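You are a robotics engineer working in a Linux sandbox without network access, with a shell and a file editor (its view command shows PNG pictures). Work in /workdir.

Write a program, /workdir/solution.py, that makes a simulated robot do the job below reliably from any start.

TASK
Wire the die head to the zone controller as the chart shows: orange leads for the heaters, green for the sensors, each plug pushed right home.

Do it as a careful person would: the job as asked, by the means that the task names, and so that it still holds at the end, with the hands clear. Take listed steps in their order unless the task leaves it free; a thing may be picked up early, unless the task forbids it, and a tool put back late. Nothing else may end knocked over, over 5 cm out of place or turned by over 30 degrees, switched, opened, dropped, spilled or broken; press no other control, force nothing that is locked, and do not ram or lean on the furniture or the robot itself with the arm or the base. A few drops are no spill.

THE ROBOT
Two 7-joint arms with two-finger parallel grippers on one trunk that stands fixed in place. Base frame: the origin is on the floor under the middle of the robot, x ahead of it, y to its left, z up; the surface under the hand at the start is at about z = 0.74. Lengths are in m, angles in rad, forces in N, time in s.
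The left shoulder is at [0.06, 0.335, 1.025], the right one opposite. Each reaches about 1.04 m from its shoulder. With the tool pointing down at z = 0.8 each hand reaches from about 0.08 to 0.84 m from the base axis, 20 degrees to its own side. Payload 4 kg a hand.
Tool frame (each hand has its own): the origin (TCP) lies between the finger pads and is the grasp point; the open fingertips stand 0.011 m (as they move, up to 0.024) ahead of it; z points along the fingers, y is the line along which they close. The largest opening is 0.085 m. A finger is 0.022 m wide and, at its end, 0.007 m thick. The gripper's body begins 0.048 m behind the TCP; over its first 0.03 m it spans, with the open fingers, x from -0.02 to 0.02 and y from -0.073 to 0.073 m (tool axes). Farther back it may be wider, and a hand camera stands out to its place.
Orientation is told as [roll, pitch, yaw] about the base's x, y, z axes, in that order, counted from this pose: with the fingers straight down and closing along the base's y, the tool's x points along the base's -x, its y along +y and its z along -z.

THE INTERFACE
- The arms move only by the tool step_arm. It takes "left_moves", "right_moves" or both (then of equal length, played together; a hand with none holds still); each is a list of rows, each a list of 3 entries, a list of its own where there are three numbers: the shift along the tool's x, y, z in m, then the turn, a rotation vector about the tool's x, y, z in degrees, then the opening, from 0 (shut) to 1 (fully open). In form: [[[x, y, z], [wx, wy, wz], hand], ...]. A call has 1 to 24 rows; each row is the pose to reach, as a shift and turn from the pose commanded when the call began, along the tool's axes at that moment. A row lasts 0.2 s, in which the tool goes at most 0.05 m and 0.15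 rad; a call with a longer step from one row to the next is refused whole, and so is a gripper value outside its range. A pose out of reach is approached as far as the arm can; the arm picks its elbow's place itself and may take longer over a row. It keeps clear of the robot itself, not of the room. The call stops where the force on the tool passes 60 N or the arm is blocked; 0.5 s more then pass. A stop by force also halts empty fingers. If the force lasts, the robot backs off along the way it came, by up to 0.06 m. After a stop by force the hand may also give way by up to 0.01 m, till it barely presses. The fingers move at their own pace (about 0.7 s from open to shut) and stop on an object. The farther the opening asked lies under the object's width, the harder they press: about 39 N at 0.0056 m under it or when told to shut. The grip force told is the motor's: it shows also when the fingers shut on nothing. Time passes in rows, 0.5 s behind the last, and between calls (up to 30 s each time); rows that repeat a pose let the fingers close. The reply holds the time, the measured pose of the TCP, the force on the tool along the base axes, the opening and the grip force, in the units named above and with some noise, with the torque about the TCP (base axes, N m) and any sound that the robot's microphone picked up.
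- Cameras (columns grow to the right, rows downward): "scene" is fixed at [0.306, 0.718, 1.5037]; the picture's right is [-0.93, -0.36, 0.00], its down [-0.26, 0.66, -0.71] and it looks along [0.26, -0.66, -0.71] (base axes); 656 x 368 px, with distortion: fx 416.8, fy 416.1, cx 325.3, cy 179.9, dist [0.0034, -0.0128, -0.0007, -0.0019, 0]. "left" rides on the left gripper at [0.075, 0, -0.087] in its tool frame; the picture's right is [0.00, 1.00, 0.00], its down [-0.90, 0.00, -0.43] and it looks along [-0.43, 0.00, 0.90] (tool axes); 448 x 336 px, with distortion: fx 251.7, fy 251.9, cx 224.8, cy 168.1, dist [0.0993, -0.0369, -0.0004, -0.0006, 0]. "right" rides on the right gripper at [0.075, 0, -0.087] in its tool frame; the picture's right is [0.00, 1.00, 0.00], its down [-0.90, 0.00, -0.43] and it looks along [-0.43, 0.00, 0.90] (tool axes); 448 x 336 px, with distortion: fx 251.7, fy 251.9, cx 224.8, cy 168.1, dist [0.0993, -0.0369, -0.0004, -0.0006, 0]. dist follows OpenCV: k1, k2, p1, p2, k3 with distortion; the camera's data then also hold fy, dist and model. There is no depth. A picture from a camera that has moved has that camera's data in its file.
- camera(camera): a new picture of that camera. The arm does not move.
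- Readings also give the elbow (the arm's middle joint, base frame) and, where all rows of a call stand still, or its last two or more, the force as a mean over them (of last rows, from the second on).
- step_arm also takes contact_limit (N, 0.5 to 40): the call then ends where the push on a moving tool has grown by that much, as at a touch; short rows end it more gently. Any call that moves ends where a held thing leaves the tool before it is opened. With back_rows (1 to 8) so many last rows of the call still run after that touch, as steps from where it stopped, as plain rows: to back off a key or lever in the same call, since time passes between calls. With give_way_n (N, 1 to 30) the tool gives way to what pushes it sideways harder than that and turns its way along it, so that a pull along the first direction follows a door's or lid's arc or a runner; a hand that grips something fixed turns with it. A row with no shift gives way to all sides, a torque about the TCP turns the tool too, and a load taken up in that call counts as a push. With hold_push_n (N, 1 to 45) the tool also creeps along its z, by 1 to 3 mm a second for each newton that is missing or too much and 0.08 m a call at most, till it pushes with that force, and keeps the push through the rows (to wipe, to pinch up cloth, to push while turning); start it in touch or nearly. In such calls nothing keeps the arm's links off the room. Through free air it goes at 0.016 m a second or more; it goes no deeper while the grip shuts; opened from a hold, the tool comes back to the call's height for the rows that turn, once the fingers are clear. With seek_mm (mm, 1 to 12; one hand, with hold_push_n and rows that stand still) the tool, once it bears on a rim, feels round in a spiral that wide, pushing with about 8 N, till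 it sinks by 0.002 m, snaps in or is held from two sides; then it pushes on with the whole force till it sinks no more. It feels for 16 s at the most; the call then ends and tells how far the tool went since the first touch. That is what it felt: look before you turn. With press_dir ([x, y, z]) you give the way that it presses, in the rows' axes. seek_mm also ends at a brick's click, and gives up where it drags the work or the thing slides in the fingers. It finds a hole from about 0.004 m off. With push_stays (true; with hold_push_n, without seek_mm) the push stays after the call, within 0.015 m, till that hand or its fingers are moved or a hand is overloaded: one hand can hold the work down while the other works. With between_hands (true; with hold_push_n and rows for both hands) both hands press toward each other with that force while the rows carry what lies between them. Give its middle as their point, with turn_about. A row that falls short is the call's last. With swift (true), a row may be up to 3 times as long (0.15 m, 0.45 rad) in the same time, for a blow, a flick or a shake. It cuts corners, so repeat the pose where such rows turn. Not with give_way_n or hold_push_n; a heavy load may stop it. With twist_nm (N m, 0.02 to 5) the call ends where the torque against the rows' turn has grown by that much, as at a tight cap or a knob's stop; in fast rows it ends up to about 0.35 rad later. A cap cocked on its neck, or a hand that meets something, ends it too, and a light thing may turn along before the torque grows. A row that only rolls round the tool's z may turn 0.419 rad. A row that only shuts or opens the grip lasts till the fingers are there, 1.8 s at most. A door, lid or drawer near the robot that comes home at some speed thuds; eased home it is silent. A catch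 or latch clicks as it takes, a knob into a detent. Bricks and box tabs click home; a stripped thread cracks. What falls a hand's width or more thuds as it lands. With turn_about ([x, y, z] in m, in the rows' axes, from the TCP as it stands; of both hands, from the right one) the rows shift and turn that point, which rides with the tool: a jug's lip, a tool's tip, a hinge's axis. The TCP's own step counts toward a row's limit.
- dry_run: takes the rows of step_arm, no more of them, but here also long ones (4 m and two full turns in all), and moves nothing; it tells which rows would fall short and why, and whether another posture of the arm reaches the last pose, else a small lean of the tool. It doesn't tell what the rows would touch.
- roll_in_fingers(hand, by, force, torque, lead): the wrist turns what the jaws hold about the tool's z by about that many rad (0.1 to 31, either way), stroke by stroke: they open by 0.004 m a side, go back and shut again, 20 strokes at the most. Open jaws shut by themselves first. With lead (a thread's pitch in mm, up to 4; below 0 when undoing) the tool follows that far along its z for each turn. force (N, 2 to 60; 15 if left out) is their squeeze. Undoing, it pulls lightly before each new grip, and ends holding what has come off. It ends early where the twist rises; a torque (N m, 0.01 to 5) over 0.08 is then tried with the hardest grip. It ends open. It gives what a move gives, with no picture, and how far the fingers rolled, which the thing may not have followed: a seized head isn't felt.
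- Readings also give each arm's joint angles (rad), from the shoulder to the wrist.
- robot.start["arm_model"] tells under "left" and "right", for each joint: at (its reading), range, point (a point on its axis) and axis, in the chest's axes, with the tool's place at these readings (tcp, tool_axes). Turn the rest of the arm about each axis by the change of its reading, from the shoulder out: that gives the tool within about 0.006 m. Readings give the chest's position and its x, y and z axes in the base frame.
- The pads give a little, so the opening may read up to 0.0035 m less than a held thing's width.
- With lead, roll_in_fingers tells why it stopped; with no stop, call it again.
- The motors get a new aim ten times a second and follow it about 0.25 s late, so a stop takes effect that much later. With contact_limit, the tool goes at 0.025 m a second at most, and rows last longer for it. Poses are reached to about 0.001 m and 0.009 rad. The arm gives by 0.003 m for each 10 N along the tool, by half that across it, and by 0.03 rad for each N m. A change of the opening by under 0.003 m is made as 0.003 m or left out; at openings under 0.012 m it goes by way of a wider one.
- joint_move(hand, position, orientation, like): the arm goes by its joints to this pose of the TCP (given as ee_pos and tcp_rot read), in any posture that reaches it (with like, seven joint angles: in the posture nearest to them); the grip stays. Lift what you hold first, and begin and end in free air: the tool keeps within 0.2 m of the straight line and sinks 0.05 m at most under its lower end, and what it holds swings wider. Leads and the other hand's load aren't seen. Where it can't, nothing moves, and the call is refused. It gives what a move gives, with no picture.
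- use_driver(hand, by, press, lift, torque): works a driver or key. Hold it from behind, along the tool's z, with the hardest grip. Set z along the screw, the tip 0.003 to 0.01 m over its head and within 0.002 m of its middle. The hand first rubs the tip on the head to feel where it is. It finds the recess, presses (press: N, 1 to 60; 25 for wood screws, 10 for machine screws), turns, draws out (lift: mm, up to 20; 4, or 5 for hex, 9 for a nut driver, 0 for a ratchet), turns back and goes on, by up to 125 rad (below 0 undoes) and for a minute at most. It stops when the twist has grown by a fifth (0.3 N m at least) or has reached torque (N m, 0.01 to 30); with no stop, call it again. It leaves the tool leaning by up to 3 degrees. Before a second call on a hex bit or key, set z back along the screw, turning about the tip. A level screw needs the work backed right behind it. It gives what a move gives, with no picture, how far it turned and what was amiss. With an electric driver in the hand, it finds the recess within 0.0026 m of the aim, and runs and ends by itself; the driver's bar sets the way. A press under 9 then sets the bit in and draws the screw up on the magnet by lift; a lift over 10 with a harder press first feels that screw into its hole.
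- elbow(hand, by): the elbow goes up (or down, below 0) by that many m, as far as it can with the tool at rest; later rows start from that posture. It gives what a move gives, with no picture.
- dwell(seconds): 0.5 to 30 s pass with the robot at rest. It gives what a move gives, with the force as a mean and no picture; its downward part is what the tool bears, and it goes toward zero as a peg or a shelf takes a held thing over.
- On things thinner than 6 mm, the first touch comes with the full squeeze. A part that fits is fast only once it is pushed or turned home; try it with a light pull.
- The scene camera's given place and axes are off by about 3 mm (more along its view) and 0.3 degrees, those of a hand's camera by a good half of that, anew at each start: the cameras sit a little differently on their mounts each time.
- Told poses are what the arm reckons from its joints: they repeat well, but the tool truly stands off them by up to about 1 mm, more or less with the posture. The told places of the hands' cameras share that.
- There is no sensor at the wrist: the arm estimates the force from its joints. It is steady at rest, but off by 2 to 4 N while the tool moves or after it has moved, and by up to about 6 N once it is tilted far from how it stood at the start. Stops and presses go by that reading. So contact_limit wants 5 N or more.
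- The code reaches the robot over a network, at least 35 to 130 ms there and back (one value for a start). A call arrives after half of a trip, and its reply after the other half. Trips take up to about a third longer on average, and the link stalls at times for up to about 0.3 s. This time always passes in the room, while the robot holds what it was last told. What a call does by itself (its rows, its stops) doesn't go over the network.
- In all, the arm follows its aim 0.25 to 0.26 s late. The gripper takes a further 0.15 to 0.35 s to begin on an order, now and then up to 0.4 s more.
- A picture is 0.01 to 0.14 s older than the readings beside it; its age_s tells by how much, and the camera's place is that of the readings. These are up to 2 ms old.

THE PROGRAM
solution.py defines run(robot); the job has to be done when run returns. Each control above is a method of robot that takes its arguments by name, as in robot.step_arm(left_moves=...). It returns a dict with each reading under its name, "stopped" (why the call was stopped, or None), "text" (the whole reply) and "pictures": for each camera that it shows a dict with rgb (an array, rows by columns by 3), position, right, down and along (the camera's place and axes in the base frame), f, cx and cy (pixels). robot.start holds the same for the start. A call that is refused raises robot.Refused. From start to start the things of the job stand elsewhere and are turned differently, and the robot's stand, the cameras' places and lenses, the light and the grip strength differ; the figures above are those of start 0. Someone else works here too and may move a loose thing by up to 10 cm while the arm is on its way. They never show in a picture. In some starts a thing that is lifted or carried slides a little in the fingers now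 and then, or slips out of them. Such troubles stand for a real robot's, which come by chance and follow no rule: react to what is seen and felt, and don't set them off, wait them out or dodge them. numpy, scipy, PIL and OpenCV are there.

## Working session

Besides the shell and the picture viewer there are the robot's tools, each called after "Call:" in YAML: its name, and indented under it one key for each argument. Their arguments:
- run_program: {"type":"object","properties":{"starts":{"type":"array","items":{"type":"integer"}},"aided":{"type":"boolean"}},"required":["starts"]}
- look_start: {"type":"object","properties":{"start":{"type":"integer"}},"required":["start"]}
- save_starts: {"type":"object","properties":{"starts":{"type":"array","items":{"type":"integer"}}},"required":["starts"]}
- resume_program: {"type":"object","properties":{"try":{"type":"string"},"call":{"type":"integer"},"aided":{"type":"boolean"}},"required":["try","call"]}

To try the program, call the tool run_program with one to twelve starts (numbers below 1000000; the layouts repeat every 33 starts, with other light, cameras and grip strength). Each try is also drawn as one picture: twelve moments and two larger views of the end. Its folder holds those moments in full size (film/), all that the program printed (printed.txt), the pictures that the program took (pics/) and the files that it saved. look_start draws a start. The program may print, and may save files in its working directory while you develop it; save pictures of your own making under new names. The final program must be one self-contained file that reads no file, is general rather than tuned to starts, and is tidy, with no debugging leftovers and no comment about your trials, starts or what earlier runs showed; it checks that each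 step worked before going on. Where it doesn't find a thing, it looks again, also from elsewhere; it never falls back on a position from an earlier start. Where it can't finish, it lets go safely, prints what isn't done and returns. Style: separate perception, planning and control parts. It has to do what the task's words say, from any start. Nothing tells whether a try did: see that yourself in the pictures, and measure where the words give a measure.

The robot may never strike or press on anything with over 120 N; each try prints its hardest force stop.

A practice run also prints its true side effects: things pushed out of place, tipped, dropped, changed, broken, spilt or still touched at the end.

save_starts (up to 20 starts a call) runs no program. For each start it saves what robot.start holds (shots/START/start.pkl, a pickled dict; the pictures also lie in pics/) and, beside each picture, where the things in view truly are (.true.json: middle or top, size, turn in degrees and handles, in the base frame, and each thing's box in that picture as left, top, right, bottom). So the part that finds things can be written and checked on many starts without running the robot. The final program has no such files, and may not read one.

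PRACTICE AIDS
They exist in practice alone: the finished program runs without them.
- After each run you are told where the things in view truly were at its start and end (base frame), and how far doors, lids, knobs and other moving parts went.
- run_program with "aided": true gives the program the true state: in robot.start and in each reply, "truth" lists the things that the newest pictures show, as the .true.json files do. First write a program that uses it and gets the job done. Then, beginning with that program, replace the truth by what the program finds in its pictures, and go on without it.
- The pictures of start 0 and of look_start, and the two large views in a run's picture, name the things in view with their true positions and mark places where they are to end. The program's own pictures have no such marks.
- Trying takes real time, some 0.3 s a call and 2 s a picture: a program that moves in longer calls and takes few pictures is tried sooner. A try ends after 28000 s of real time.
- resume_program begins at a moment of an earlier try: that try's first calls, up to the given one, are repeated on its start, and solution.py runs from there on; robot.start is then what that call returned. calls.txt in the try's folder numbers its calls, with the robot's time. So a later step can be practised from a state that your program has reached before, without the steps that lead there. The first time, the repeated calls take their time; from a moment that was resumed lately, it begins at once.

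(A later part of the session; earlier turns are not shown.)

```bash
cd /workdir; cat dev/src/50_bench.py dev/src/01_dbg.py dev/src/10_view.py; cat dev/lib.py
```

```text
# ----------------------------------------------------------------------------------------------------------------------
# Perception: what is known of the bench
# ----------------------------------------------------------------------------------------------------------------------

@dataclass(eq=False)
class Socket:
    """`partner` is the socket that the chart joins it to."""
    kind: Kind
    pose: Pose
    name: str
    partner: "Socket" = None
    plug: "Plug" = None
    extra_pushes: int = 0
    is_checked: bool = False

    def plug_pose(self, way_out=0.0):
        """Where its plug is, when that much short of being home."""
        return self.pose.shifted((0.0015 - self.kind.half_length - way_out) * self.pose.axes[:, 0])

    def way_out(self, pose):
        return -self.plug_pose().to_local(pose.position)[0]


@dataclass(eq=False)
class Plug:
    """`partner` is the plug at the other end of its lead, and `cord` the line that its cord is seen to follow."""
    kind: Kind
    pose: Pose
    partner: "Plug" = None
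    socket: Socket = None
    cord: np.ndarray = None
    is_seen: bool = True
    close_pose: Pose = None
    failed_grips: list = field(default_factory=list)
    times_shifted: int = 0

    def follow(self, pose):
        """Takes the pose seen from afar, but trusts an earlier close look as to which end has the pins."""
        close = self.close_pose
        is_reversed = close and close.distance(pose) < 0.008 and close.axes[:, 0] @ pose.axes[:, 0] < -0.7
        self.pose = Pose(pose.position, pose.axes @ turned(np.pi)) if is_reversed else pose

    def surface(self):
        kind = self.kind
        body = np.array(list(itertools.product(np.linspace(-1, 1, 5), (-1, 0, 1), (-1, 1))))
        ends = [[-kind.tail_length, 0.0, 0.003], [kind.half_length + kind.pin_length, 0.0, 0.0]]
        return self.pose.to_base(np.r_[body * (kind.half_length, kind.half_width, kind.half_height), ends])


class Bench:
    """The sockets, the plugs and the cords. `middle` lies between the panels, level with the sockets."""

    def __init__(self, panels, chart):
        self.panels = panels
        self.middle = panels[0].pose.toward(panels[1].pose, 0.5)
        self.table_z = self.middle.position[2] - SOCKET_HEIGHT
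        self.box_points = np.concatenate([panel.surface() for panel in panels])
        self.sockets = [Socket(socket_kind(index), panel.socket(index),
                               f"{socket_kind(index).name} socket {index // 2 + 1} of the {name}")
                        for panel, name in zip(panels, ("controller", "die head")) for index in range(SOCKET_COUNT)]
        for (zone, part), offset in itertools.product(chart, (0, 1)):
            first, second = self.sockets[2 * zone + offset], self.sockets[SOCKET_COUNT + 2 * part + offset]
            first.partner, second.partner = second, first
        self.plugs = []
        self.cords = dict.fromkeys(KINDS, np.zeros((0, 3)))

    def loose_plugs(self, kind=None):
        return [plug for plug in self.plugs if not plug.socket and kind in (None, plug.kind)]

    def across(self, pose):
        """How far something lies to the left of the middle."""
        return self.middle.to_local(pose.position)[1]

    def is_pinned(self, plug):
        """Tells whether the loose cord of another lead lies on this plug, so that it would be carried along."""
        cords = [other.cord for other in self.loose_plugs() if other not in (plug, plug.partner)]
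        x, y, z = Pose(plug.pose.position, turned(plug.pose.yaw)).to_local(np.concatenate([np.zeros((0, 3)), *cords])).T
        return bool(np.any((np.abs(x) < plug.kind.tail_length) & (np.abs(y) < plug.kind.half_width)
                           & (z > 0.002) & (z < plug.kind.half_height + 0.008)))

    def hide_fixtures(self, view):
        for panel in self.panels:
            view.cover(panel.corners())
        for plug in self.plugs:
            if plug.socket:
                view.cover(plug.pose.to_base(1.3 * plug_body(plug.kind)))

    def check_sockets(self, views):
        """Takes a plug for loose again where the views show its socket empty."""
        for socket in self.sockets:
            if socket.plug:
                back = socket.plug_pose().to_base([[-0.01, y, socket.kind.half_height] for y in (-0.005, 0.0, 0.005)])
                shares = [colour_share(view.sample(view.warmth, back), socket.kind).max()
                          for view in views if view.sees(back).all()]
                if shares and np.median(shares) < 0.3:
                    debug("EMPTY", socket.name, shares)  #DBG
                    socket.plug.socket, socket.plug, socket.extra_pushes = None, None, 0

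    def track_plugs(self, views):
        """Matches the plugs that lie in these views to the known ones. Tells whether all of them are found."""
        sightings = find_loose_plugs(views, self.table_z, self.loose_plugs(),
                                     lambda kind, place: -0.45 < self.middle.to_local(place)[0] < 0.2)
        for kind in KINDS:
            loose, seen = self.loose_plugs(kind), [sighting for sighting in sightings if sighting.kind is kind]
            costs = np.full((len(loose), len(seen) + len(loose)), 1.25)
            for (row, plug), (column, sighting) in itertools.product(enumerate(loose), enumerate(seen)):
                costs[row, column] = np.sqrt(plug.pose.distance(sighting.pose)) + 2.5 * sighting.misfit
            rows, columns = linear_sum_assignment(costs)
            for row, column in zip(rows, columns):
                loose[row].is_seen = column < len(seen)
                if loose[row].is_seen:
                    if loose[row].pose.distance(seen[column].pose) > 0.01 or seen[column].misfit > 0.25: debug("moved", self.plugs.index(loose[row]), self.middle.to_local(loose[row].pose.position)[:2], self.middle.to_local(seen[column].pose.position)[:2], round(np.degrees(seen[column].pose.yaw)), seen[column].misfit, "EDGE" * int(is_on_edge(seen[column].pose)), "UP %.0f %.0f" % ((seen[column].pose.position[2] - self.table_z - kind.half_height) * 1000, np.degrees(seen[column].pose.pitch)) if seen[column].pose.pitch else "")  #DBG
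                    loose[row].follow(seen[column].pose)
            new = [sighting for column, sighting in enumerate(seen) if column not in columns and sighting.misfit < 0.3]
            missing = SOCKET_COUNT - sum(plug.kind is kind for plug in self.plugs)
            self.plugs += [Plug(kind, sighting.pose) for sighting in sorted(new, key=lambda new: new.misfit)[:missing]]
        return len(self.plugs) == len(self.sockets) and all(plug.is_seen for plug in self.loose_plugs())

    def track_cords(self, views):
        self.cords = find_cords(views, self.middle.shifted(-SOCKET_HEIGHT * UP), self.loose_plugs())
        for plug in self.loose_plugs():
            plug.cord = trace_cord(self.cords, plug.kind, plug.pose)

    def pair_plugs(self):
        """Finds out which plugs share a lead."""
        for kind in KINDS:
            all_known = sum(plug.kind is kind for plug in self.plugs) == SOCKET_COUNT
            single = [plug for plug in self.loose_plugs(kind) if not plug.partner]
            doubts = {pair: pairing_doubt(*pair) for pair in itertools.permutations(single, 2)}
            pairings = [list(zip(order[::2], order[1::2])) for order in itertools.permutations(single)]
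            for first, second in min(pairings, key=lambda pairs: sum(doubts[pair] for pair in pairs)):
                debug("pair", self.plugs.index(first), self.plugs.index(second), round(self.across(first.pose), 3), round(self.across(second.pose), 3), doubts[first, second], len(first.cord), len(second.cord))  #DBG
                if all_known or doubts[first, second] < 1.2:
                    first.partner, second.partner = second, first


def seated_offset(view, socket):
    """How far a plug stands out of its socket and to its side, in a view from above; NaN where none is seen there."""
    view.cover(socket_plate(socket.pose))
    patch = PlugPatch(view, socket.kind, socket.plug_pose().position)
    guess = min(np.arange(-0.002, 0.014, 0.002), key=lambda out: patch.outline_misfit(socket.plug_pose(out)))
    straight = fit_plug([patch], socket.plug_pose(guess), x=0.003)
    askew = fit_plug([patch], straight, x=0.003, y=0.002, yaw=0.1)
    is_seen = patch.outline_misfit(askew) < 0.35 and patch.share_in_view(askew) > 0.3
    return (socket.way_out(straight), socket.pose.to_local(askew.position)[1]) if is_seen else (np.nan, np.nan)


def seated_offsets(view, sockets):
    """The same for all of a panel's sockets, less the small error of the view that they have in common."""
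    offsets = np.array([seated_offset(view, socket) for socket in sockets])
    debug("inspect", (offsets.T * 1000).round(1).tolist())  #DBG
    return offsets - np.clip(np.median(np.nan_to_num(offsets), axis=0), (-0.0005, -0.002), (0.0008, 0.002))


import pickle, time, os, traceback
np.set_printoptions(precision=4, suppress=True, linewidth=220)
VERBOSE = False
TEST_PUSH = ()
DBG = {"file": None, "log": [], "t": 0.0, "n": 0, "truth": [], "notes": []}
def debug(*a):
    if DBG["file"] == "off": return
    print("[%.0f #%d]" % (DBG["t"], DBG["n"]), *[round(float(x), 4) if isinstance(x, (float, np.floating)) else x for x in a], file=DBG["file"], flush=True)
def note(tag, data):
    DBG["notes"].append((DBG["n"], tag, pickle.dumps(plain(data))))
def plain(x):
    if isinstance(x, Pose): return ("pose", x.position, x.axes)
    if isinstance(x, Kind): return x.name
    if isinstance(x, (list, tuple)): return [plain(y) for y in x]
    if isinstance(x, dict): return {k: plain(y) for k, y in x.items()}
    return x
class Spy:
    def __init__(s, robot):
        s.robot, s.start, s.Refused = robot, robot.start, robot.Refused
        DBG["file"] = open("dbg.txt", "w")
    def __getattr__(s, name):
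        def call(**kw):
            r = getattr(s.robot, name)(**kw)
            DBG["n"] += 1
            DBG["t"] = r.get("t", DBG["t"])
            if name == "camera": DBG["truth"] = r.get("truth", [])
            e = {k: v for k, v in r.items() if k not in ("pictures", "truth")}
            if name == "camera": e["truth"] = r.get("truth", []); e["pictures"] = {c: {k: v for k, v in p.items() if k != "rgb"} for c, p in r["pictures"].items()}
            DBG["log"].append((DBG["n"], name, kw, e))
            if r.get("stopped") or r.get("heard"): debug("  ~", name, r.get("stopped"), r.get("heard"))
            return r
        return call
def dump():
    pickle.dump({"log": DBG["log"], "notes": DBG["notes"]}, open("log.pkl", "wb"))
def truth_of(kind, place):
    T = [t for t in DBG["truth"] if t["name"].endswith(kind.name + " plug")]
    return min(T, key=lambda t: np.linalg.norm(np.array(t["centre"]) - place)) if T else None
def versus(kind, pose):
    t = truth_of(kind, pose.position)
    if t is None: return ""
    return "truth-est %s yaw %.0f tilt %s" % (np.round(pose.to_local(t["centre"]) * 1000, 1), np.degrees(wrapped(np.radians(t["yaw"] + 90) - pose.yaw)), t.get("tilt"))


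# ----------------------------------------------------------------------------------------------------------------------
# Perception: pictures
# ----------------------------------------------------------------------------------------------------------------------

class View:
    """A hand camera's picture. `warmth` is about 1 on orange, -1 on green and 0 on grey."""

    def __init__(self, picture, hand, tool, opening, mount_error):
        self.hand, self.tool = hand, tool
        self.rgb = np.asarray(picture["rgb"], np.float32)
        u, _, v = np.linalg.svd(np.array([picture["right"], picture["down"], picture["along"]], float).T)
        self.told = Pose(np.array(picture["position"], float), u @ v)
        self.focal = np.array([picture["f"], picture.get("fy", picture["f"])])
        self.centre = np.array([picture["cx"], picture["cy"]])
        self.distortion = np.array(picture.get("dist", np.zeros(5)), float)
        self.correct(mount_error)
        self.grey = self.rgb.mean(axis=2)
        smooth = cv2.GaussianBlur(self.rgb, (0, 0), 0.6) + 6.0
        ratio = np.log(smooth[..., 0] / smooth[..., 1])
        self.warmth = (ratio - np.median(ratio[self.grey > np.median(self.grey)])) / 0.6
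        self.tinged = {kind: cv2.dilate(colour_share(self.warmth, kind), np.ones((3, 3))) for kind in KINDS}
        self.clear = np.ones(self.grey.shape, np.float32)
        for block, side in itertools.product(gripper_blocks(opening)[:3], (-1, 1)):
            self.cover(tool.to_base([(x, side * y, z) for z, *span in block for x in span[:2] for y in span[2:]]))

    def clear_of(self, bodies):
        """The mask of what is in plain view, less what lies behind these convex bodies."""
        clear = self.clear.copy()
        for corners in bodies:
            outline = cv2.convexHull(np.round(self.project(corners) * 8).astype(np.int32))
            cv2.fillConvexPoly(clear, outline, 0.0, shift=3)
        return clear

    def cover(self, corners):
        self.clear = self.clear_of([corners])

    def correct(self, mount_error):
        self.pose = self.told.times(Pose(mount_error[:3], Rotation.from_rotvec(mount_error[3:]).as_matrix()))

    def project(self, points):
        local = self.pose.to_local(points)
        depth = np.maximum(local[..., 2], 1e-4)
        x, y = np.clip(local[..., 0] / depth, -1.4, 1.4), np.clip(local[..., 1] / depth, -1.2, 1.2)
        k1, k2, p1, p2, k3 = self.distortion
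        r2 = x * x + y * y
        gain = 1 + r2 * (k1 + r2 * (k2 + r2 * k3))
        bent = np.stack([x * gain + 2 * p1 * x * y + p2 * (r2 + 2 * x * x),
                         y * gain + p1 * (r2 + 2 * y * y) + 2 * p2 * x * y], axis=-1)
        return bent * self.focal + self.centre

    def rays(self, pixels):
        normal = (np.reshape(pixels, (-1, 1, 2)) - self.centre) / self.focal
        plain = cv2.undistortPoints(normal, np.eye(3), self.distortion).reshape(-1, 2)
        return np.c_[plain, np.ones(len(plain))] @ self.pose.axes.T

    def sees(self, points):
        return self.sample(self.clear, points) > 0.99

    def sample(self, channel, points):
        return sample_at(channel, self.project(points))


def sample_at(channel, pixels):
    return ndimage.map_coordinates(channel, pixels.reshape(-1, 2).T[::-1], order=1).reshape(pixels.shape[:-1])


def plane_grid(origin, across, down, columns, rows):
    """Points origin + column * across + row * down, as an image of places."""
    return origin + np.asarray(columns)[None, :, None] * across + np.asarray(rows)[:, None, None] * down


def colour_share(warmth, kind):
    """How surely a pixel has the colour of this kind of lead, from 0 to 1."""
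    return np.clip((kind.warmth_sign * warmth - 0.15) / 0.4, 0.0, 1.0)


def peak_offset(before, at, after):
    bend = before - 2 * at + after
    return 0.5 * (before - after) / bend if bend < 0 else 0.0


import sys; sys.path.insert(0,'/workdir/dev')
import build
open('/tmp/soldbg.py','w').write(build.source())
sys.path.insert(0,'/tmp')
from soldbg import *
from sheet import sheet
import pickle
def tool_of(st,c): return Pose(np.array(st[c+'_ee_pos']),Rotation.from_euler('xyz',st[c+'_tcp_rot']).as_matrix()@TOOL_DOWN)
def mkview(pic,c,st,m=np.zeros(6)): return View(pic,c,tool_of(st,c),st[c+'_width'],m)
def load5(s):
    L=pickle.load(open(f'/workdir/runs/005_start{s}/log.pkl','rb'))
    return [mkview(r['pictures'][c],c,r['state']) for c,r in L],L
def tplugs(truth):
    out=[]
    for t in truth:
        if t['name'].endswith('plug'):
            k=HEATER if 'orange' in t['name'] else SENSOR
            out.append((k,np.array(t['centre']),np.radians(t['yaw']+90),t))
    return out
def draw_plug(im,v,g,z,off=(0,0)):
    for part,col in zip([plug_body(g.kind),np.array([[-0.0138,0,0],[-0.0243,0,0]])],[(255,255,0),(0,255,255),(255,0,255)]):
        h=cv2.convexHull((((v.project(g.pose.to_base(part))-off+0.5)*z-0.5)*8).astype(np.int32))
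        cv2.polylines(im,[h],True,col,1,cv2.LINE_AA,3)
def crop_plug(v,g,z=None,size=220,chan=None):
    c=v.project(g.pose.position); r=int(0.04/g.pixel_size); z=size/(2*r)
    off=np.round(c).astype(int)-r
    src=v.rgb if chan is None else np.dstack([chan*255]*3)
    src=cv2.copyMakeBorder(src.astype(np.float32),400,400,400,400,cv2.BORDER_CONSTANT)
    im=np.clip(cv2.resize(src[off[1]+400:off[1]+400+2*r,off[0]+400:off[0]+400+2*r],(size,size),interpolation=cv2.INTER_LINEAR),0,255).astype(np.uint8)
    draw_plug(im,v,g,z,off)
    cv2.putText(im,'%.2f %.0f'%(g.misfit,np.degrees(wrapped(g.pose.yaw))),(3,14),0,0.5,(255,60,60),1)
    return im
from PIL import Image
def unplain(x):
    if isinstance(x,tuple) and x and isinstance(x[0],str) and x[0]=='pose': return Pose(x[1],x[2])
    if isinstance(x,str) and x in('heater','sensor'): return HEATER if x=='heater' else SENSOR
    if isinstance(x,(list,tuple)): return [unplain(y) for y in x]
    if isinstance(x,dict): return {k:unplain(y) for k,y in x.items()}
    return x
class Run:
    def __init__(s,name):
        s.dir='/workdir/runs/'+name; d=pickle.load(open(s.dir+'/log.pkl','rb'))
        s.log=d['log']; s.notes=[(n,t,unplain(pickle.loads(b))) for n,t,b in d['notes']]
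        s.state={}; st=None; s.reply={}
        for n,name,kw,e in s.log:
            if 'left_ee_pos' in e: st=e
            s.state[n]=st; s.reply[n]=e
        c=s.tagged('calib'); s.mounts=c[0][1][0] if c else dict.fromkeys(HANDS,np.zeros(6))
        s.panels=[Panel(p) for p in c[0][1][1]] if c else None
        s.cams=[n for n,name,kw,e in s.log if name=='camera']
    def tagged(s,tag): return [(n,d) for n,t,d in s.notes if t==tag]
    def rgb(s,n):
        import glob
        fs=sorted((f for f in glob.glob(s.dir+'/pics/*.png') if not f.split('/')[-1].startswith('000_')),key=lambda f:int(f.split('/')[-1].split('_')[0]))
        assert len(fs)==len(s.cams)
        return np.array(Image.open(fs[s.cams.index(n)]).convert('RGB'))
    def view(s,n):
        (c,p),=s.reply[n]['pictures'].items()
        return mkview(dict(p,rgb=s.rgb(n)),c,s.state[n],s.mounts[c])
    def truth(s,n): return s.reply[n]['truth']
def mosaic(views,mid,step=0.0015,z=0.745,x0=-0.38,x1=0.1,yw=0.56):
    g=plane_grid(np.r_[mid[:2],z],-heading(np.pi/2),-heading(0),np.arange(-yw,yw,step),np.arange(-x1,-x0,step))
    best=np.full(g.shape[:2],9.);out=np.zeros(g.shape,np.uint8)
    for v in views:
        d=np.linalg.norm(g-v.pose.position,axis=-1)+9*(~v.sees(g))
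        im=np.dstack([v.sample(v.rgb[...,k],g) for k in range(3)])
        out[d<best]=im[d<best]; best=np.minimum(best,d)
    return out
def bench_at(R,n):
    n,d=min(R.tagged('survey'),key=lambda s:abs(s[0]-n))
    b=Bench(R.panels,[(0,1),(1,0),(2,2)])
    for kind,pose,sock,cord,seen,partner in d[1]:
        p=Plug(kind,pose,cord=cord,is_seen=seen); b.plugs.append(p)
        if sock is not None: p.socket=b.sockets[sock]; p.socket.plug=p
    for p,e in zip(b.plugs,d[1]): p.partner=b.plugs[e[5]] if e[5] is not None else None
    b.cords=dict(zip(KINDS,d[2])); return b
def show_move(b,m):
    p=m.plug; g=m.grip
    return '%d%s%+.2f>%s%s%d%s%s(%.1f/%.1f)'%(b.plugs.index(p),p.kind.name[0],b.across(p.pose),b.sockets.index(m.socket) if m.socket else 'CORD'*g.is_on_cord+'PIN'*int(0.005<g.width<0.016 and not is_on_edge(p.pose))+str(b.middle.to_local(m.end.position)[:2].round(2)),m.hand[0],round(np.degrees(g.tool.lean)),'R'*int(abs(wrapped(g.tool.yaw+np.pi-p.pose.yaw))>2),(lambda e:'e%d,%d'%tuple(e) if e.any() else '')((turned(-g.tool.yaw-np.pi)@g.entry*1000).round()[:2]),g.risk,m.cost)
def rebench(R,n):
    n,d=min(R.tagged('survey'),key=lambda s:abs(s[0]-n))
    b=bench_at(R,n); V=[R.view(c) for c in [c for c in R.cams if c<=n][-d[0]:]]
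    for v in V: b.hide_fixtures(v)
    b.track_cords(V); return b,V
```

```bash
cd /workdir; sed -n 138,164p dev/src/60_plan.py; cat /tmp/ed.py; cat /tmp/e.sh; cat /tmp/d.sh; cat /tmp/prep.py; cat /tmp/t4.py; ls runs | tail -40; ls runs/019_start44
```

```text
            slide = np.hypot(ahead, beside)
            risk = 5 * slide + 0.1 * (beside != 0)
            if risk < min((grip.risk for grip in grips), default=np.inf):
                entry = turned(tool.yaw + np.pi) @ (ahead, beside, height + 0.003 if beside else 0.005)
                on_the_way = max(self.risk(tool.shifted(share * entry), opening, low) for share in (0.0, 0.5))
                risk += self.risk(tool.shifted(entry), opening, self.cords) + (1 + 15 * slide) * on_the_way
                grips.append(Grip(tool, entry, width, risk))
        return min(grips, key=lambda grip: grip.risk)


def body_grips(plug, surroundings, yaw=0.0):
    grips = [surroundings.best_grip(body_pinch(plug.kind, plug.pose, lean, yaw), *upright_size(plug.kind, plug.pose))
             for lean in LEANS]
    return [replace(grip, risk=grip.risk + surroundings.is_pinned) for grip in grips]


def pin_grips(plug, surroundings):
    """Grips on the pins, which may stand clear where another plug touches the body."""
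    kind, pose = plug.kind, plug.pose
    if is_on_edge(pose) or pose.pitch:
        return []
    place, width = pose.to_base([kind.half_length + kind.pin_length, 0.0, 0.0]), 2 * (kind.pins[-1] + kind.pin_radius)
    tools = [pinch_pose(place, pose.yaw + turn, lean, width, surroundings.table_z)
             for turn, lean in ((0.0, 0.0), (np.pi, 0.0), (np.pi, LEANS[0]))]
    grips = [surroundings.best_grip(tool, width, kind.half_height + kind.pin_radius) for tool in tools]
    return [replace(grip, risk=grip.risk + surroundings.is_pinned + 0.3) for grip in grips]


def edit(p,*pairs):
    p='/workdir/dev/src/'+p; s=open(p).read()
    for a,b in pairs:
        assert s.count(a)==1,(p,a,s.count(a))
        s=s.replace(a,b)
    open(p,'w').write(s)
def between(p,a,b,new):
    p='/workdir/dev/src/'+p; s=open(p).read(); assert s.count(a)==1,(a,s.count(a)); i=s.index(a); j=s.index(b,i) if b else len(s)
    open(p,'w').write(s[:i]+new+s[j:])
#!/bin/bash
# only the unusual
/tmp/d.sh $1 | grep -v " held\|shut 0.0[12][0-9]*$\| aim 0.[01]\|pushed.* 1$\|touch \[ [0-9]\.\| in \[.* 1$" | sed -e 's/heater/H/;s/sensor/S/;s/== plug //;s/ lean / /;s/entry \[0. 0.\] //;s/risk 0.00 //'
#!/bin/bash
# condensed log
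grep -v "  push \|  eased\|posture\|pair\|chart\|calib\|changed by as much\|refused" /workdir/runs/$1/dbg.txt | sed -e 's/; the commanded pose is now the measured one//' -e 's/stopped in row [0-9]* ([a-z]* hand): //' -e 's/it sank and bears again, or is held from two sides/sank/' -e 's/np.float[0-9]*//g' -e 's/truth-est//' -e 's/ \+/ /g' -e 's/^\[[0-9]* \(#[0-9]*\)\]/\1/' -e 's/\(\.[0-9][0-9]\)[0-9][0-9]\([] ]\)/\1\2/g' | grep -v "down\|sank\|snap$" | cut -c1-170
import sys; sys.path.insert(0,'/workdir/dev')
from lib import *
import soldbg; soldbg.DBG['file']='off'
soldbg.MOST_PREPARING_COST=7
for a in sys.argv[1:]:
    R=Run(a)
    for n,_ in R.tagged('survey')[:14]:
        b=bench_at(R,n)
        if not b.loose_plugs(): continue
        t=time.time(); M=plan_moves(b)
        k=next((i for i,m in enumerate(M) if m.socket),0)
        if k and k<=6: print(a,n,'%.1fs'%(time.time()-t),show_move(b,M[k]),'<=',' '.join(show_move(b,m)+'x%.2f'%b.middle.to_local(m.plug.pose.position)[0] for m in M[:1]),flush=True)
import sys; sys.path.insert(0,'/workdir/dev')
from lib import *
import soldbg; soldbg.DBG['file']='off'
for a in sys.argv[1:]:
    if '_' in a: R=Run(a); continue
    b,V=rebench(R,int(a)); t=time.time(); M=plan_moves(b); print(R.dir[-11:],a,'%.1fs'%(time.time()-t),' '.join(show_move(b,m) for m in M[:4]))
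011_start4
011_start6
011_start7
012_start14
012_start18
012_start19
012_start3
012_start5
012_start7
012_start8
012_start9
013_start7
014_start7
015_start0
015_start1
015_start10
015_start11
015_start12
015_start15
015_start16
015_start17
015_start35
015_start39
015_start40
015_start52
016_start12
017_start12
018_start12
019_start36
019_start37
019_start42
019_start44
019_start45
019_start46
019_start47
019_start49
019_start50
019_start72
019_start73
019_start85
calls.txt
dbg.txt
film
film.png
log.pkl
pics
printed.txt
solution.py
```

```bash
cd /workdir; grep -h -n -A6 "CORD" runs/01[5-9]_start*/dbg.txt | grep -E "CORD|shut" | awk '{$1="";print}' | cut -c1-170 | head -150
```

```text
 #383] == plug 8 sensor [-0.047 0.259] 0 -> [-0.182 0.264] left lean 3 entry [0. 0.] CORD risk 0.00 cost 1.77
 #390] shut 0.0032
 #413] shut 0.0252
 #440] == plug 7 sensor [-0.048 0.173] 0 -> [-0.295 0.179] right lean 3 entry [0. 0.] CORD risk 0.00 cost -1.62
 #447] shut 0.0023
 #471] shut 0.0248
 #442] == plug 8 sensor [-0.042 0.164] 7 -> [-0.266 0.153] left lean 3 entry [-15. 0.] CORD risk 0.07 cost -1.53
 #450] shut 0.003
 #139] == plug 4 heater [-0.133 -0.149] 17 -> [-0.315 -0.206] left lean 3 entry [0. 0.] CORD risk 0.00 cost -1.69
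 #146] shut 0.0027
 #349] == plug 6 sensor [-0.104 0.199] 14 -> [-0.294 0.223] right lean 3 entry [0. 0.] CORD risk 0.00 cost 2.44
 #356] shut 0.0027
 #411] == plug 8 sensor [-0.101 0.171] 27 -> [-0.313 0.138] right lean 22 entry [0. 0.] CORD risk 0.56 cost 0.73
 #433] shut 0.0264
 #614] == plug 8 sensor [-0.024 -0.192] -40 -> [-0.26 0.103] right lean 3 entry [0. 0.] CORD risk 1.00 cost 2.85
 #621] shut 0.0015
 #663] == plug 8 sensor [-0.11 -0.034] -2 -> [-0.301 -0.025] left lean 3 entry [0. 0.] CORD risk 1.00 cost 1.78
 #670] shut 0.0027
 #687] == plug 8 sensor [-0.139 -0.041] -11 -> [-0.281 0.027] right lean 3 entry [-30. 0.] CORD risk 0.15 cost 0.74
 #695] shut 0.0027
 #711] == plug 8 sensor [-0.186 -0.018] -10 -> [-0.311 0.061] right lean 3 entry [-30. 0.] CORD risk 0.15 cost 0.17
 #719] shut 0.0032
 #390] == plug 9 sensor [-0.042 0.167] 5 -> [-0.288 0.074] left lean 3 entry [ 0. -45.] CORD risk 0.69 cost 0.26
 #398] shut 0.0037
 #459] == plug 3 heater [-0.056 0.196] 26 -> [-0.23 0.117] left lean 3 entry [-30. 25.] CORD risk 0.30 cost -0.67
 #466] shut 0.0
 #482] == plug 3 heater [-0.04 0.182] 12 -> [-0.223 0.127] left lean 3 entry [-30. 25.] CORD risk 0.30 cost -0.19
 #489] shut 0.0
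 #505] == plug 3 heater [-0.036 0.18 ] 9 -> [-0.263 0.102] left lean 3 entry [-30. 0.] CORD risk 0.50 cost 0.64
 #513] shut 0.0033
 #267] == plug 11 sensor [-0.162 -0.002] 5 -> [-0.317 -0.103] left lean 3 entry [0. 0.] CORD risk 1.00 cost 4.72
 #274] shut 0.0028
 #364] == plug 6 sensor [-0.147 0.064] 17 -> [-0.246 -0.121] left lean 3 entry [-60. 0.] CORD risk 0.59 cost 4.65
 #371] shut 0.0
 #387] == plug 11 sensor [-0.183 -0.016] 16 -> [-0.296 -0.109] left lean 3 entry [0. 0.] CORD risk 1.13 cost 5.53
 #394] shut 0.0028
 #674] == plug 11 sensor [-0.155 -0.031] 17 -> [-0.239 0.098] right lean 3 entry [0. 0.] CORD risk 1.00 cost 3.47
 #681] shut 0.0031
 #769] == plug 11 sensor [-0.161 -0.023] -14 -> [-0.315 0.157] right lean 3 entry [0. 0.] CORD risk 1.00 cost 4.05
 #776] shut 0.0028
 #791] == plug 11 sensor [-0.215 0.009] -157 -> [-0.168 0.287] left lean 3 entry [-45. 0.] CORD risk 0.22 cost 3.17
 #799] shut 0.0025
 #815] == plug 11 sensor [-0.205 0.156] -141 -> [-0.102 0.409] left lean 3 entry [0. 0.] CORD risk 0.00 cost 2.12
 #822] shut 0.0028
 #910] == plug 4 heater [-0.072 0.132] -16 -> [-0.265 0.178] left lean 3 entry [0. 0.] CORD risk 0.00 cost 2.03
 #918] shut 0.0031
 #972] == plug 5 heater [-0.062 0.008] -4 -> [-0.294 -0.105] left lean 3 entry [0. 0.] CORD risk 1.00 cost 1.05
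 #979] shut 0.0031
 #468] == plug 6 sensor [-0.143 -0.22 ] 19 -> [-0.275 -0.24 ] right lean 3 entry [0. 0.] CORD risk 0.00 cost 2.01
 #475] shut 0.0037
 #499] shut 0.0248
 #567] == plug 0 heater [-0.053 0.128] 9 -> [-0.291 0.183] right lean 22 entry [0. 0.] CORD risk 1.84 cost 3.08
 #574] shut 0.0031
 #311] == plug 4 heater [-0.075 0.131] -10 -> [-0.175 0.187] right lean 22 entry [-30. 0.] CORD risk 0.15 cost -0.89
 #319] shut 0.0027
 #139] == plug 10 sensor [-0.134 0.055] 6 -> [-0.306 -0.116] left lean 3 entry [0. 0.] CORD risk 0.00 cost -0.91
 #146] shut 0.0033
 #267] == plug 9 sensor [-0.072 0.179] 1 -> [-0.183 0.184] right lean 3 entry [0. 0.] CORD risk 0.00 cost -1.11
 #274] shut 0.0026
 #298] shut 0.0251
 #369] == plug 0 heater [-0.048 0.107] 5 -> [-0.261 0.125] right lean 3 entry [ 0. -45.] CORD risk 0.35 cost -0.80
 #377] shut 0.0033
 #508] == plug 3 heater [0.035 0.344] -12 -> [-0.097 0.37 ] left lean 3 entry [0. 0.] CORD risk 0.00 cost 2.30
 #515] shut 0.0033
 #604] == plug 6 sensor [ 0.058 -0.35 ] 2 -> [-0.101 -0.354] right lean 3 entry [0. 0.] CORD risk 0.00 cost 2.42
 #611] shut 0.0017
 #634] shut 0.0251
 #240] == plug 8 sensor [-0.112 -0.035] 15 -> [-0.316 -0.2 ] left lean 22 entry [0. 0.] CORD risk 0.00 cost -0.89
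 #247] shut 0.0025
 #262] == plug 8 sensor [-0.217 -0.081] 55 -> [-0.281 -0.172] left lean 3 entry [0. 0.] CORD risk 0.00 cost -1.03
 #269] shut 0.0027
 #477] == plug 1 heater [0.007 0.383] 22 -> [-0.119 0.335] left lean 3 entry [0. 0.] CORD risk 0.00 cost 1.95
 #484] shut 0.0032
 #507] shut 0.018
 #215] == plug 8 sensor [-0.152 -0.011] -7 -> [-0.31 0.005] left lean 3 entry [-45. 0.] CORD risk 0.29 cost 0.13
 #223] shut 0.0028
 #208] == plug 0 heater [-0.063 0.281] 41 -> [-0.209 0.227] left lean 3 entry [-30. 25.] CORD risk 0.30 cost 3.04
 #215] shut 0.0
 #266] == plug 0 heater [-0.04 0.275] 25 -> [-0.274 0.104] left lean 3 entry [ 0. 25.] CORD risk 0.23 cost -1.26
 #273] shut 0.0
 #286] == plug 0 heater [-0.039 0.278] 27 -> [-0.263 0.094] left lean 3 entry [ 0. 45.] CORD risk 0.32 cost -0.10
 #293] shut 0.0
 #306] == plug 0 heater [-0.04 0.281] 28 -> [-0.111 0.059] left lean 3 entry [-80. 0.] CORD risk 0.40 cost 0.15
 #313] shut 0.0
 #573] == plug 0 heater [-0.038 0.283] 26 -> [-0.112 0.039] left lean 3 entry [-30. 45.] CORD risk 0.37 cost 1.19
 #580] shut 0.0012
 #30] == plug 5 heater [-0.17 -0.089] -1 -> [-0.27 -0.154] left lean 3 entry [0. 0.] CORD risk 0.00 cost 2.52
 #37] shut 0.003
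 #455] == plug 8 sensor [ 0.079 -0.363] -35 -> [-0.198 -0.358] right lean 3 entry [0. 0.] CORD risk 0.00 cost 2.92
 #462] shut 0.003
 #584] == plug 11 sensor [-0.066 0.115] 14 -> [-0.236 0.047] left lean 3 entry [-30. -25.] CORD risk 0.30 cost 0.01
 #592] shut 0.0032
 #344] == plug 8 sensor [-0.101 0.202] 10 -> [-0.301 0.293] left lean 3 entry [-45. 0.] CORD risk 0.27 cost 3.80
 #352] shut 0.0029
 #477] == plug 6 sensor [-0.211 -0.057] -58 -> [-0.302 0.109] right lean 3 entry [ 0. 45.] CORD risk 0.43 cost -1.45
 #485] shut 0.0036
 #569] == plug 6 sensor [-0.198 -0.04 ] 158 -> [-0.143 -0.175] right lean 3 entry [0. 0.] CORD risk 0.00 cost -0.82
 #576] shut 0.0029
 #615] == plug 6 sensor [-0.193 -0.054] -71 -> [-0.265 0.21 ] left lean 22 entry [-100. 0.] CORD risk 0.50 cost 1.78
 #622] shut 0.0
 #658] == plug 6 sensor [-0.193 -0.027] 112 -> [-0.168 -0.142] right lean 22 entry [0. 0.] CORD risk 0.00 cost -0.04
 #665] shut 0.0029
 #405] == plug 7 sensor [ 0.033 -0.347] 7 -> [-0.101 -0.368] right lean 3 entry [0. 0.] CORD risk 0.00 cost 1.86
 #412] shut 0.0032
 #436] shut 0.0248
 #529] == plug 3 heater [0.065 0.347] 19 -> [-0.169 0.266] left lean 3 entry [0. 0.] CORD risk 0.00 cost 2.25
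 #536] shut 0.0029
 #296] == plug 6 sensor [-0.177 -0.164] 30 -> [-0.281 -0.248] right lean 3 entry [0. 0.] CORD risk 0.00 cost 2.85
 #303] shut 0.0032
 #501] == plug 0 heater [-0.008 0.348] 16 -> [-0.118 0.338] left lean 3 entry [0. 0.] CORD risk 0.00 cost 1.91
 #508] shut 0.0023
 #532] shut 0.018
 #55] == plug 11 sensor [-0.163 -0.002] -5 -> [-0.314 0.01 ] right lean 3 entry [0. 0.] CORD risk 0.00 cost 3.35
 #62] shut 0.0029
 #381] == plug 10 sensor [-0.205 0.103] -21 -> [-0.314 0.179] right lean 3 entry [0. 0.] CORD risk 0.00 cost 1.92
 #389] shut 0.0036
 #405] == plug 1 heater [0.031 0.347] -12 -> [-0.102 0.353] left lean 3 entry [0. 0.] CORD risk 0.00 cost 2.32
 #412] shut 0.0032
 #506] == plug 7 sensor [ 0.057 -0.351] 0 -> [-0.103 -0.353] right lean 3 entry [0. 0.] CORD risk 0.00 cost 2.43
 #513] shut 0.0032
 #225] == plug 11 sensor [-0.103 0.107] 66 -> [-0.113 0.001] left lean 3 entry [ 0. -45.] CORD risk 0.32 cost 3.85
 #232] shut 0.0
 #245] == plug 10 sensor [-0.074 -0. ] 9 -> [-0.146 -0.078] left lean 22 entry [ 0. -45.] CORD risk 0.32 cost 2.94
 #253] shut 0.0028
 #278] shut 0.0248
 #461] == plug 11 sensor [-0.071 0.101] 37 -> [-0.198 -0.023] left lean 3 entry [0. 0.] CORD risk 1.00 cost 1.68
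 #467] shut 0.0004
 #480] == plug 11 sensor [-0.07 0.101] 38 -> [-0.112 -0.076] right lean 3 entry [-60. -45.] CORD risk 0.72 cost 0.79
 #487] shut 0.0
 #500] == plug 11 sensor [-0.07 0.101] 39 -> [-0.228 0.132] right lean 3 entry [0. 0.] CORD risk 0.00 cost -1.15
 #507] shut 0.0024
 #562] == plug 0 heater [0.007 0.382] 20 -> [-0.119 0.333] left lean 3 entry [0. 0.] CORD risk 0.00 cost 1.96
 #569] shut 0.0032
 #593] shut 0.018
 #54] == plug 9 sensor [-0.154 -0.012] -8 -> [-0.286 -0.128] left lean 3 entry [0. 0.] CORD risk 0.00 cost 3.51
 #62] shut 0.0032
 #274] == plug 6 sensor [-0.078 0.265] 37 -> [-0.196 0.207] left lean 3 entry [ 0. 25.] CORD risk 0.23 cost -2.59
 #282] shut 0.0032
```

```bash
cd /workdir; for r in runs/019_start*; do echo $r; grep "== plug" $r/dbg.txt | grep -- "-> \[" | sed -e 's/heater/H/;s/sensor/S/;s/== plug //;s/ lean / /;s/entry \[0. 0.\] //;s/ \+/ /g' | cut -c1-130 | head -9; done
```

```text
runs/019_start36
[151 #103] 0 H [-0.05 0.116] 1 -> [-0.083 0.27 ] left 12 risk 0.00 cost 1.31
[292 #208] 0 H [-0.063 0.281] 41 -> [-0.209 0.227] left 3 entry [-30. 25.] CORD risk 0.30 cost 3.04
[376 #266] 0 H [-0.04 0.275] 25 -> [-0.274 0.104] left 3 entry [ 0. 25.] CORD risk 0.23 cost -1.26
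[408 #286] 0 H [-0.039 0.278] 27 -> [-0.263 0.094] left 3 entry [ 0. 45.] CORD risk 0.32 cost -0.10
[442 #306] 0 H [-0.04 0.281] 28 -> [-0.111 0.059] left 3 entry [-80. 0.] CORD risk 0.40 cost 0.15
[724 #509] 11 S [-0.016 -0.347] -61 -> [-0.049 -0.36 ] right 0 PIN risk 0.30 cost -3.29
[821 #573] 0 H [-0.038 0.283] 26 -> [-0.112 0.039] left 3 entry [-30. 45.] CORD risk 0.37 cost 1.19
runs/019_start37
[51 #30] 5 H [-0.17 -0.089] -1 -> [-0.27 -0.154] left 3 CORD risk 0.00 cost 2.52
[92 #53] 2 H [-0.091 0.12 ] -2 -> [-0.258 0.12 ] right 12 risk 0.00 cost 2.72
[632 #455] 8 S [ 0.079 -0.363] -35 -> [-0.198 -0.358] right 3 CORD risk 0.00 cost 2.92
runs/019_start42
[55 #30] 0 H [-0.1 0.118] 2 -> [-0.083 0.06 ] left 12 risk 0.00 cost 1.77
[94 #54] 11 S [-0.072 0.161] 6 -> [-0.192 0.15 ] right 22 risk 0.00 cost 1.95
[136 #78] 9 S [-0.168 -0.023] 3 -> [-0.258 -0.03 ] left 12 risk 0.00 cost 1.28
[173 #102] 11 S [-0.181 0.15 ] 0 -> [-0.083 0.12 ] right 12 risk 0.00 cost 1.53
[627 #437] 7 S [-0.171 0.067] 27 -> [-0.224 -0.03 ] left 0 PIN risk 0.30 cost -3.31
[890 #584] 11 S [-0.066 0.115] 14 -> [-0.236 0.047] left 3 entry [-30. -25.] CORD risk 0.30 cost 0.01
runs/019_start44
[52 #30] 8 S [-0.102 0.173] 21 -> [-0.258 0.24 ] right 12 risk 0.00 cost 1.37
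[94 #54] 4 H [-0.124 0.11 ] 6 -> [-0.223 0.15 ] right 12 risk 0.00 cost 1.37
[459 #344] 8 S [-0.101 0.202] 10 -> [-0.301 0.293] left 3 entry [-45. 0.] CORD risk 0.27 cost 3.80
[509 #369] 6 S [-0.095 0.192] 30 -> [-0.258 -0.18 ] left 12 entry [ 0. 45.] risk 0.32 cost 2.74
[690 #477] 6 S [-0.211 -0.057] -58 -> [-0.302 0.109] right 3 entry [ 0. 45.] CORD risk 0.43 cost -1.45
[804 #547] 6 S [-0.201 -0.045] 147 -> [-0.246 0.081] right 41 entry [-30. -45.] risk 0.37 cost 0.01
[839 #569] 6 S [-0.198 -0.04 ] 158 -> [-0.143 -0.175] right 3 CORD risk 0.00 cost -0.82
[914 #615] 6 S [-0.193 -0.054] -71 -> [-0.265 0.21 ] left 22 entry [-100. 0.] CORD risk 0.50 cost 1.78
[990 #658] 6 S [-0.193 -0.027] 112 -> [-0.168 -0.142] right 22 CORD risk 0.00 cost -0.04
runs/019_start45
[53 #30] 8 S [-0.042 0.166] 6 -> [-0.223 0.18 ] right 12 risk 0.00 cost 1.31
[94 #54] 11 S [-0.089 -0.034] 2 -> [-0.258 -0.09 ] left 12 risk 0.00 cost 1.99
[635 #487] 6 S [-0.033 -0.364] -64 -> [-0.049 -0.36 ] right 0 PIN risk 0.30 cost -3.33
runs/019_start46
[61 #30] 8 S [-0.087 0.169] 18 -> [-0.258 0.15 ] right 12 risk 0.00 cost 1.44
[103 #55] 9 S [-0.057 -0.021] -33 -> [-0.258 -0.09 ] left 12 risk 0.00 cost 1.79
[426 #305] 6 S [-0.117 0.25 ] 9 -> [-0.049 0.24 ] left 0 PIN risk 0.30 cost 1.56
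[564 #405] 7 S [ 0.033 -0.347] 7 -> [-0.101 -0.368] right 3 CORD risk 0.00 cost 1.86
[745 #529] 3 H [0.065 0.347] 19 -> [-0.169 0.266] left 3 CORD risk 0.00 cost 2.25
runs/019_start47
[58 #30] 2 H [-0.124 0.124] -3 -> [-0.188 0.15 ] right 12 risk 0.00 cost 2.11
[212 #135] 4 H [-0.095 0.043] -5 -> [-0.083 -0.03 ] left 12 risk 0.00 cost 1.21
[250 #160] 7 S [-0.139 -0.208] -18 -> [-0.224 -0.15 ] right 0 PIN risk 0.30 cost 2.19
[432 #296] 6 S [-0.177 -0.164] 30 -> [-0.281 -0.248] right 3 CORD risk 0.00 cost 2.85
[709 #501] 0 H [-0.008 0.348] 16 -> [-0.118 0.338] left 3 CORD risk 0.00 cost 1.91
runs/019_start49
[68 #31] 10 S [-0.055 0.16 ] -6 -> [-0.227 0.18 ] right 22 risk 0.00 cost 1.54
[109 #55] 11 S [-0.163 -0.002] -5 -> [-0.314 0.01 ] right 3 CORD risk 0.00 cost 3.35
[551 #381] 10 S [-0.205 0.103] -21 -> [-0.314 0.179] right 3 CORD risk 0.00 cost 1.92
runs/019_start50
[58 #30] 0 H [-0.057 0.123] -8 -> [-0.258 0.15 ] right 12 risk 0.00 cost 2.01
[188 #126] 1 H [-0.054 -0.207] 8 -> [-0.153 -0.15 ] right 12 risk 0.00 cost 1.72
runs/019_start72
[54 #30] 4 H [-0.05 0.11] -9 -> [-0.258 0.15 ] right 12 risk 0.00 cost 1.44
[623 #405] 1 H [0.031 0.347] -12 -> [-0.102 0.353] left 3 CORD risk 0.00 cost 2.32
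[766 #506] 7 S [ 0.057 -0.351] 0 -> [-0.103 -0.353] right 3 CORD risk 0.00 cost 2.43
runs/019_start73
[56 #30] 5 H [-0.132 -0.191] 10 -> [-0.223 -0.24 ] left 12 risk 0.00 cost 1.51
[186 #128] 10 S [-0.113 -0.037] 7 -> [-0.083 -0. ] left 12 risk 0.00 cost 1.22
[320 #225] 11 S [-0.103 0.107] 66 -> [-0.113 0.001] left 3 entry [ 0. -45.] CORD risk 0.32 cost 3.85
[357 #245] 10 S [-0.074 -0. ] 9 -> [-0.146 -0.078] left 22 entry [ 0. -45.] CORD risk 0.32 cost 2.94
[648 #461] 11 S [-0.071 0.101] 37 -> [-0.198 -0.023] left 3 CORD risk 1.00 cost 1.68
[682 #480] 11 S [-0.07 0.101] 38 -> [-0.112 -0.076] right 3 entry [-60. -45.] CORD risk 0.72 cost 0.79
[720 #500] 11 S [-0.07 0.101] 39 -> [-0.228 0.132] right 3 CORD risk 0.00 cost -1.15
[815 #562] 0 H [0.007 0.382] 20 -> [-0.119 0.333] left 3 CORD risk 0.00 cost 1.96
runs/019_start85
[58 #30] 10 S [-0.076 0.176] 5 -> [-0.083 0.12 ] left 12 risk 0.00 cost 1.21
[98 #54] 9 S [-0.154 -0.012] -8 -> [-0.286 -0.128] left 3 CORD risk 0.00 cost 3.51
[404 #274] 6 S [-0.078 0.265] 37 -> [-0.196 0.207] left 3 entry [ 0. 25.] CORD risk 0.23 cost -2.59
```

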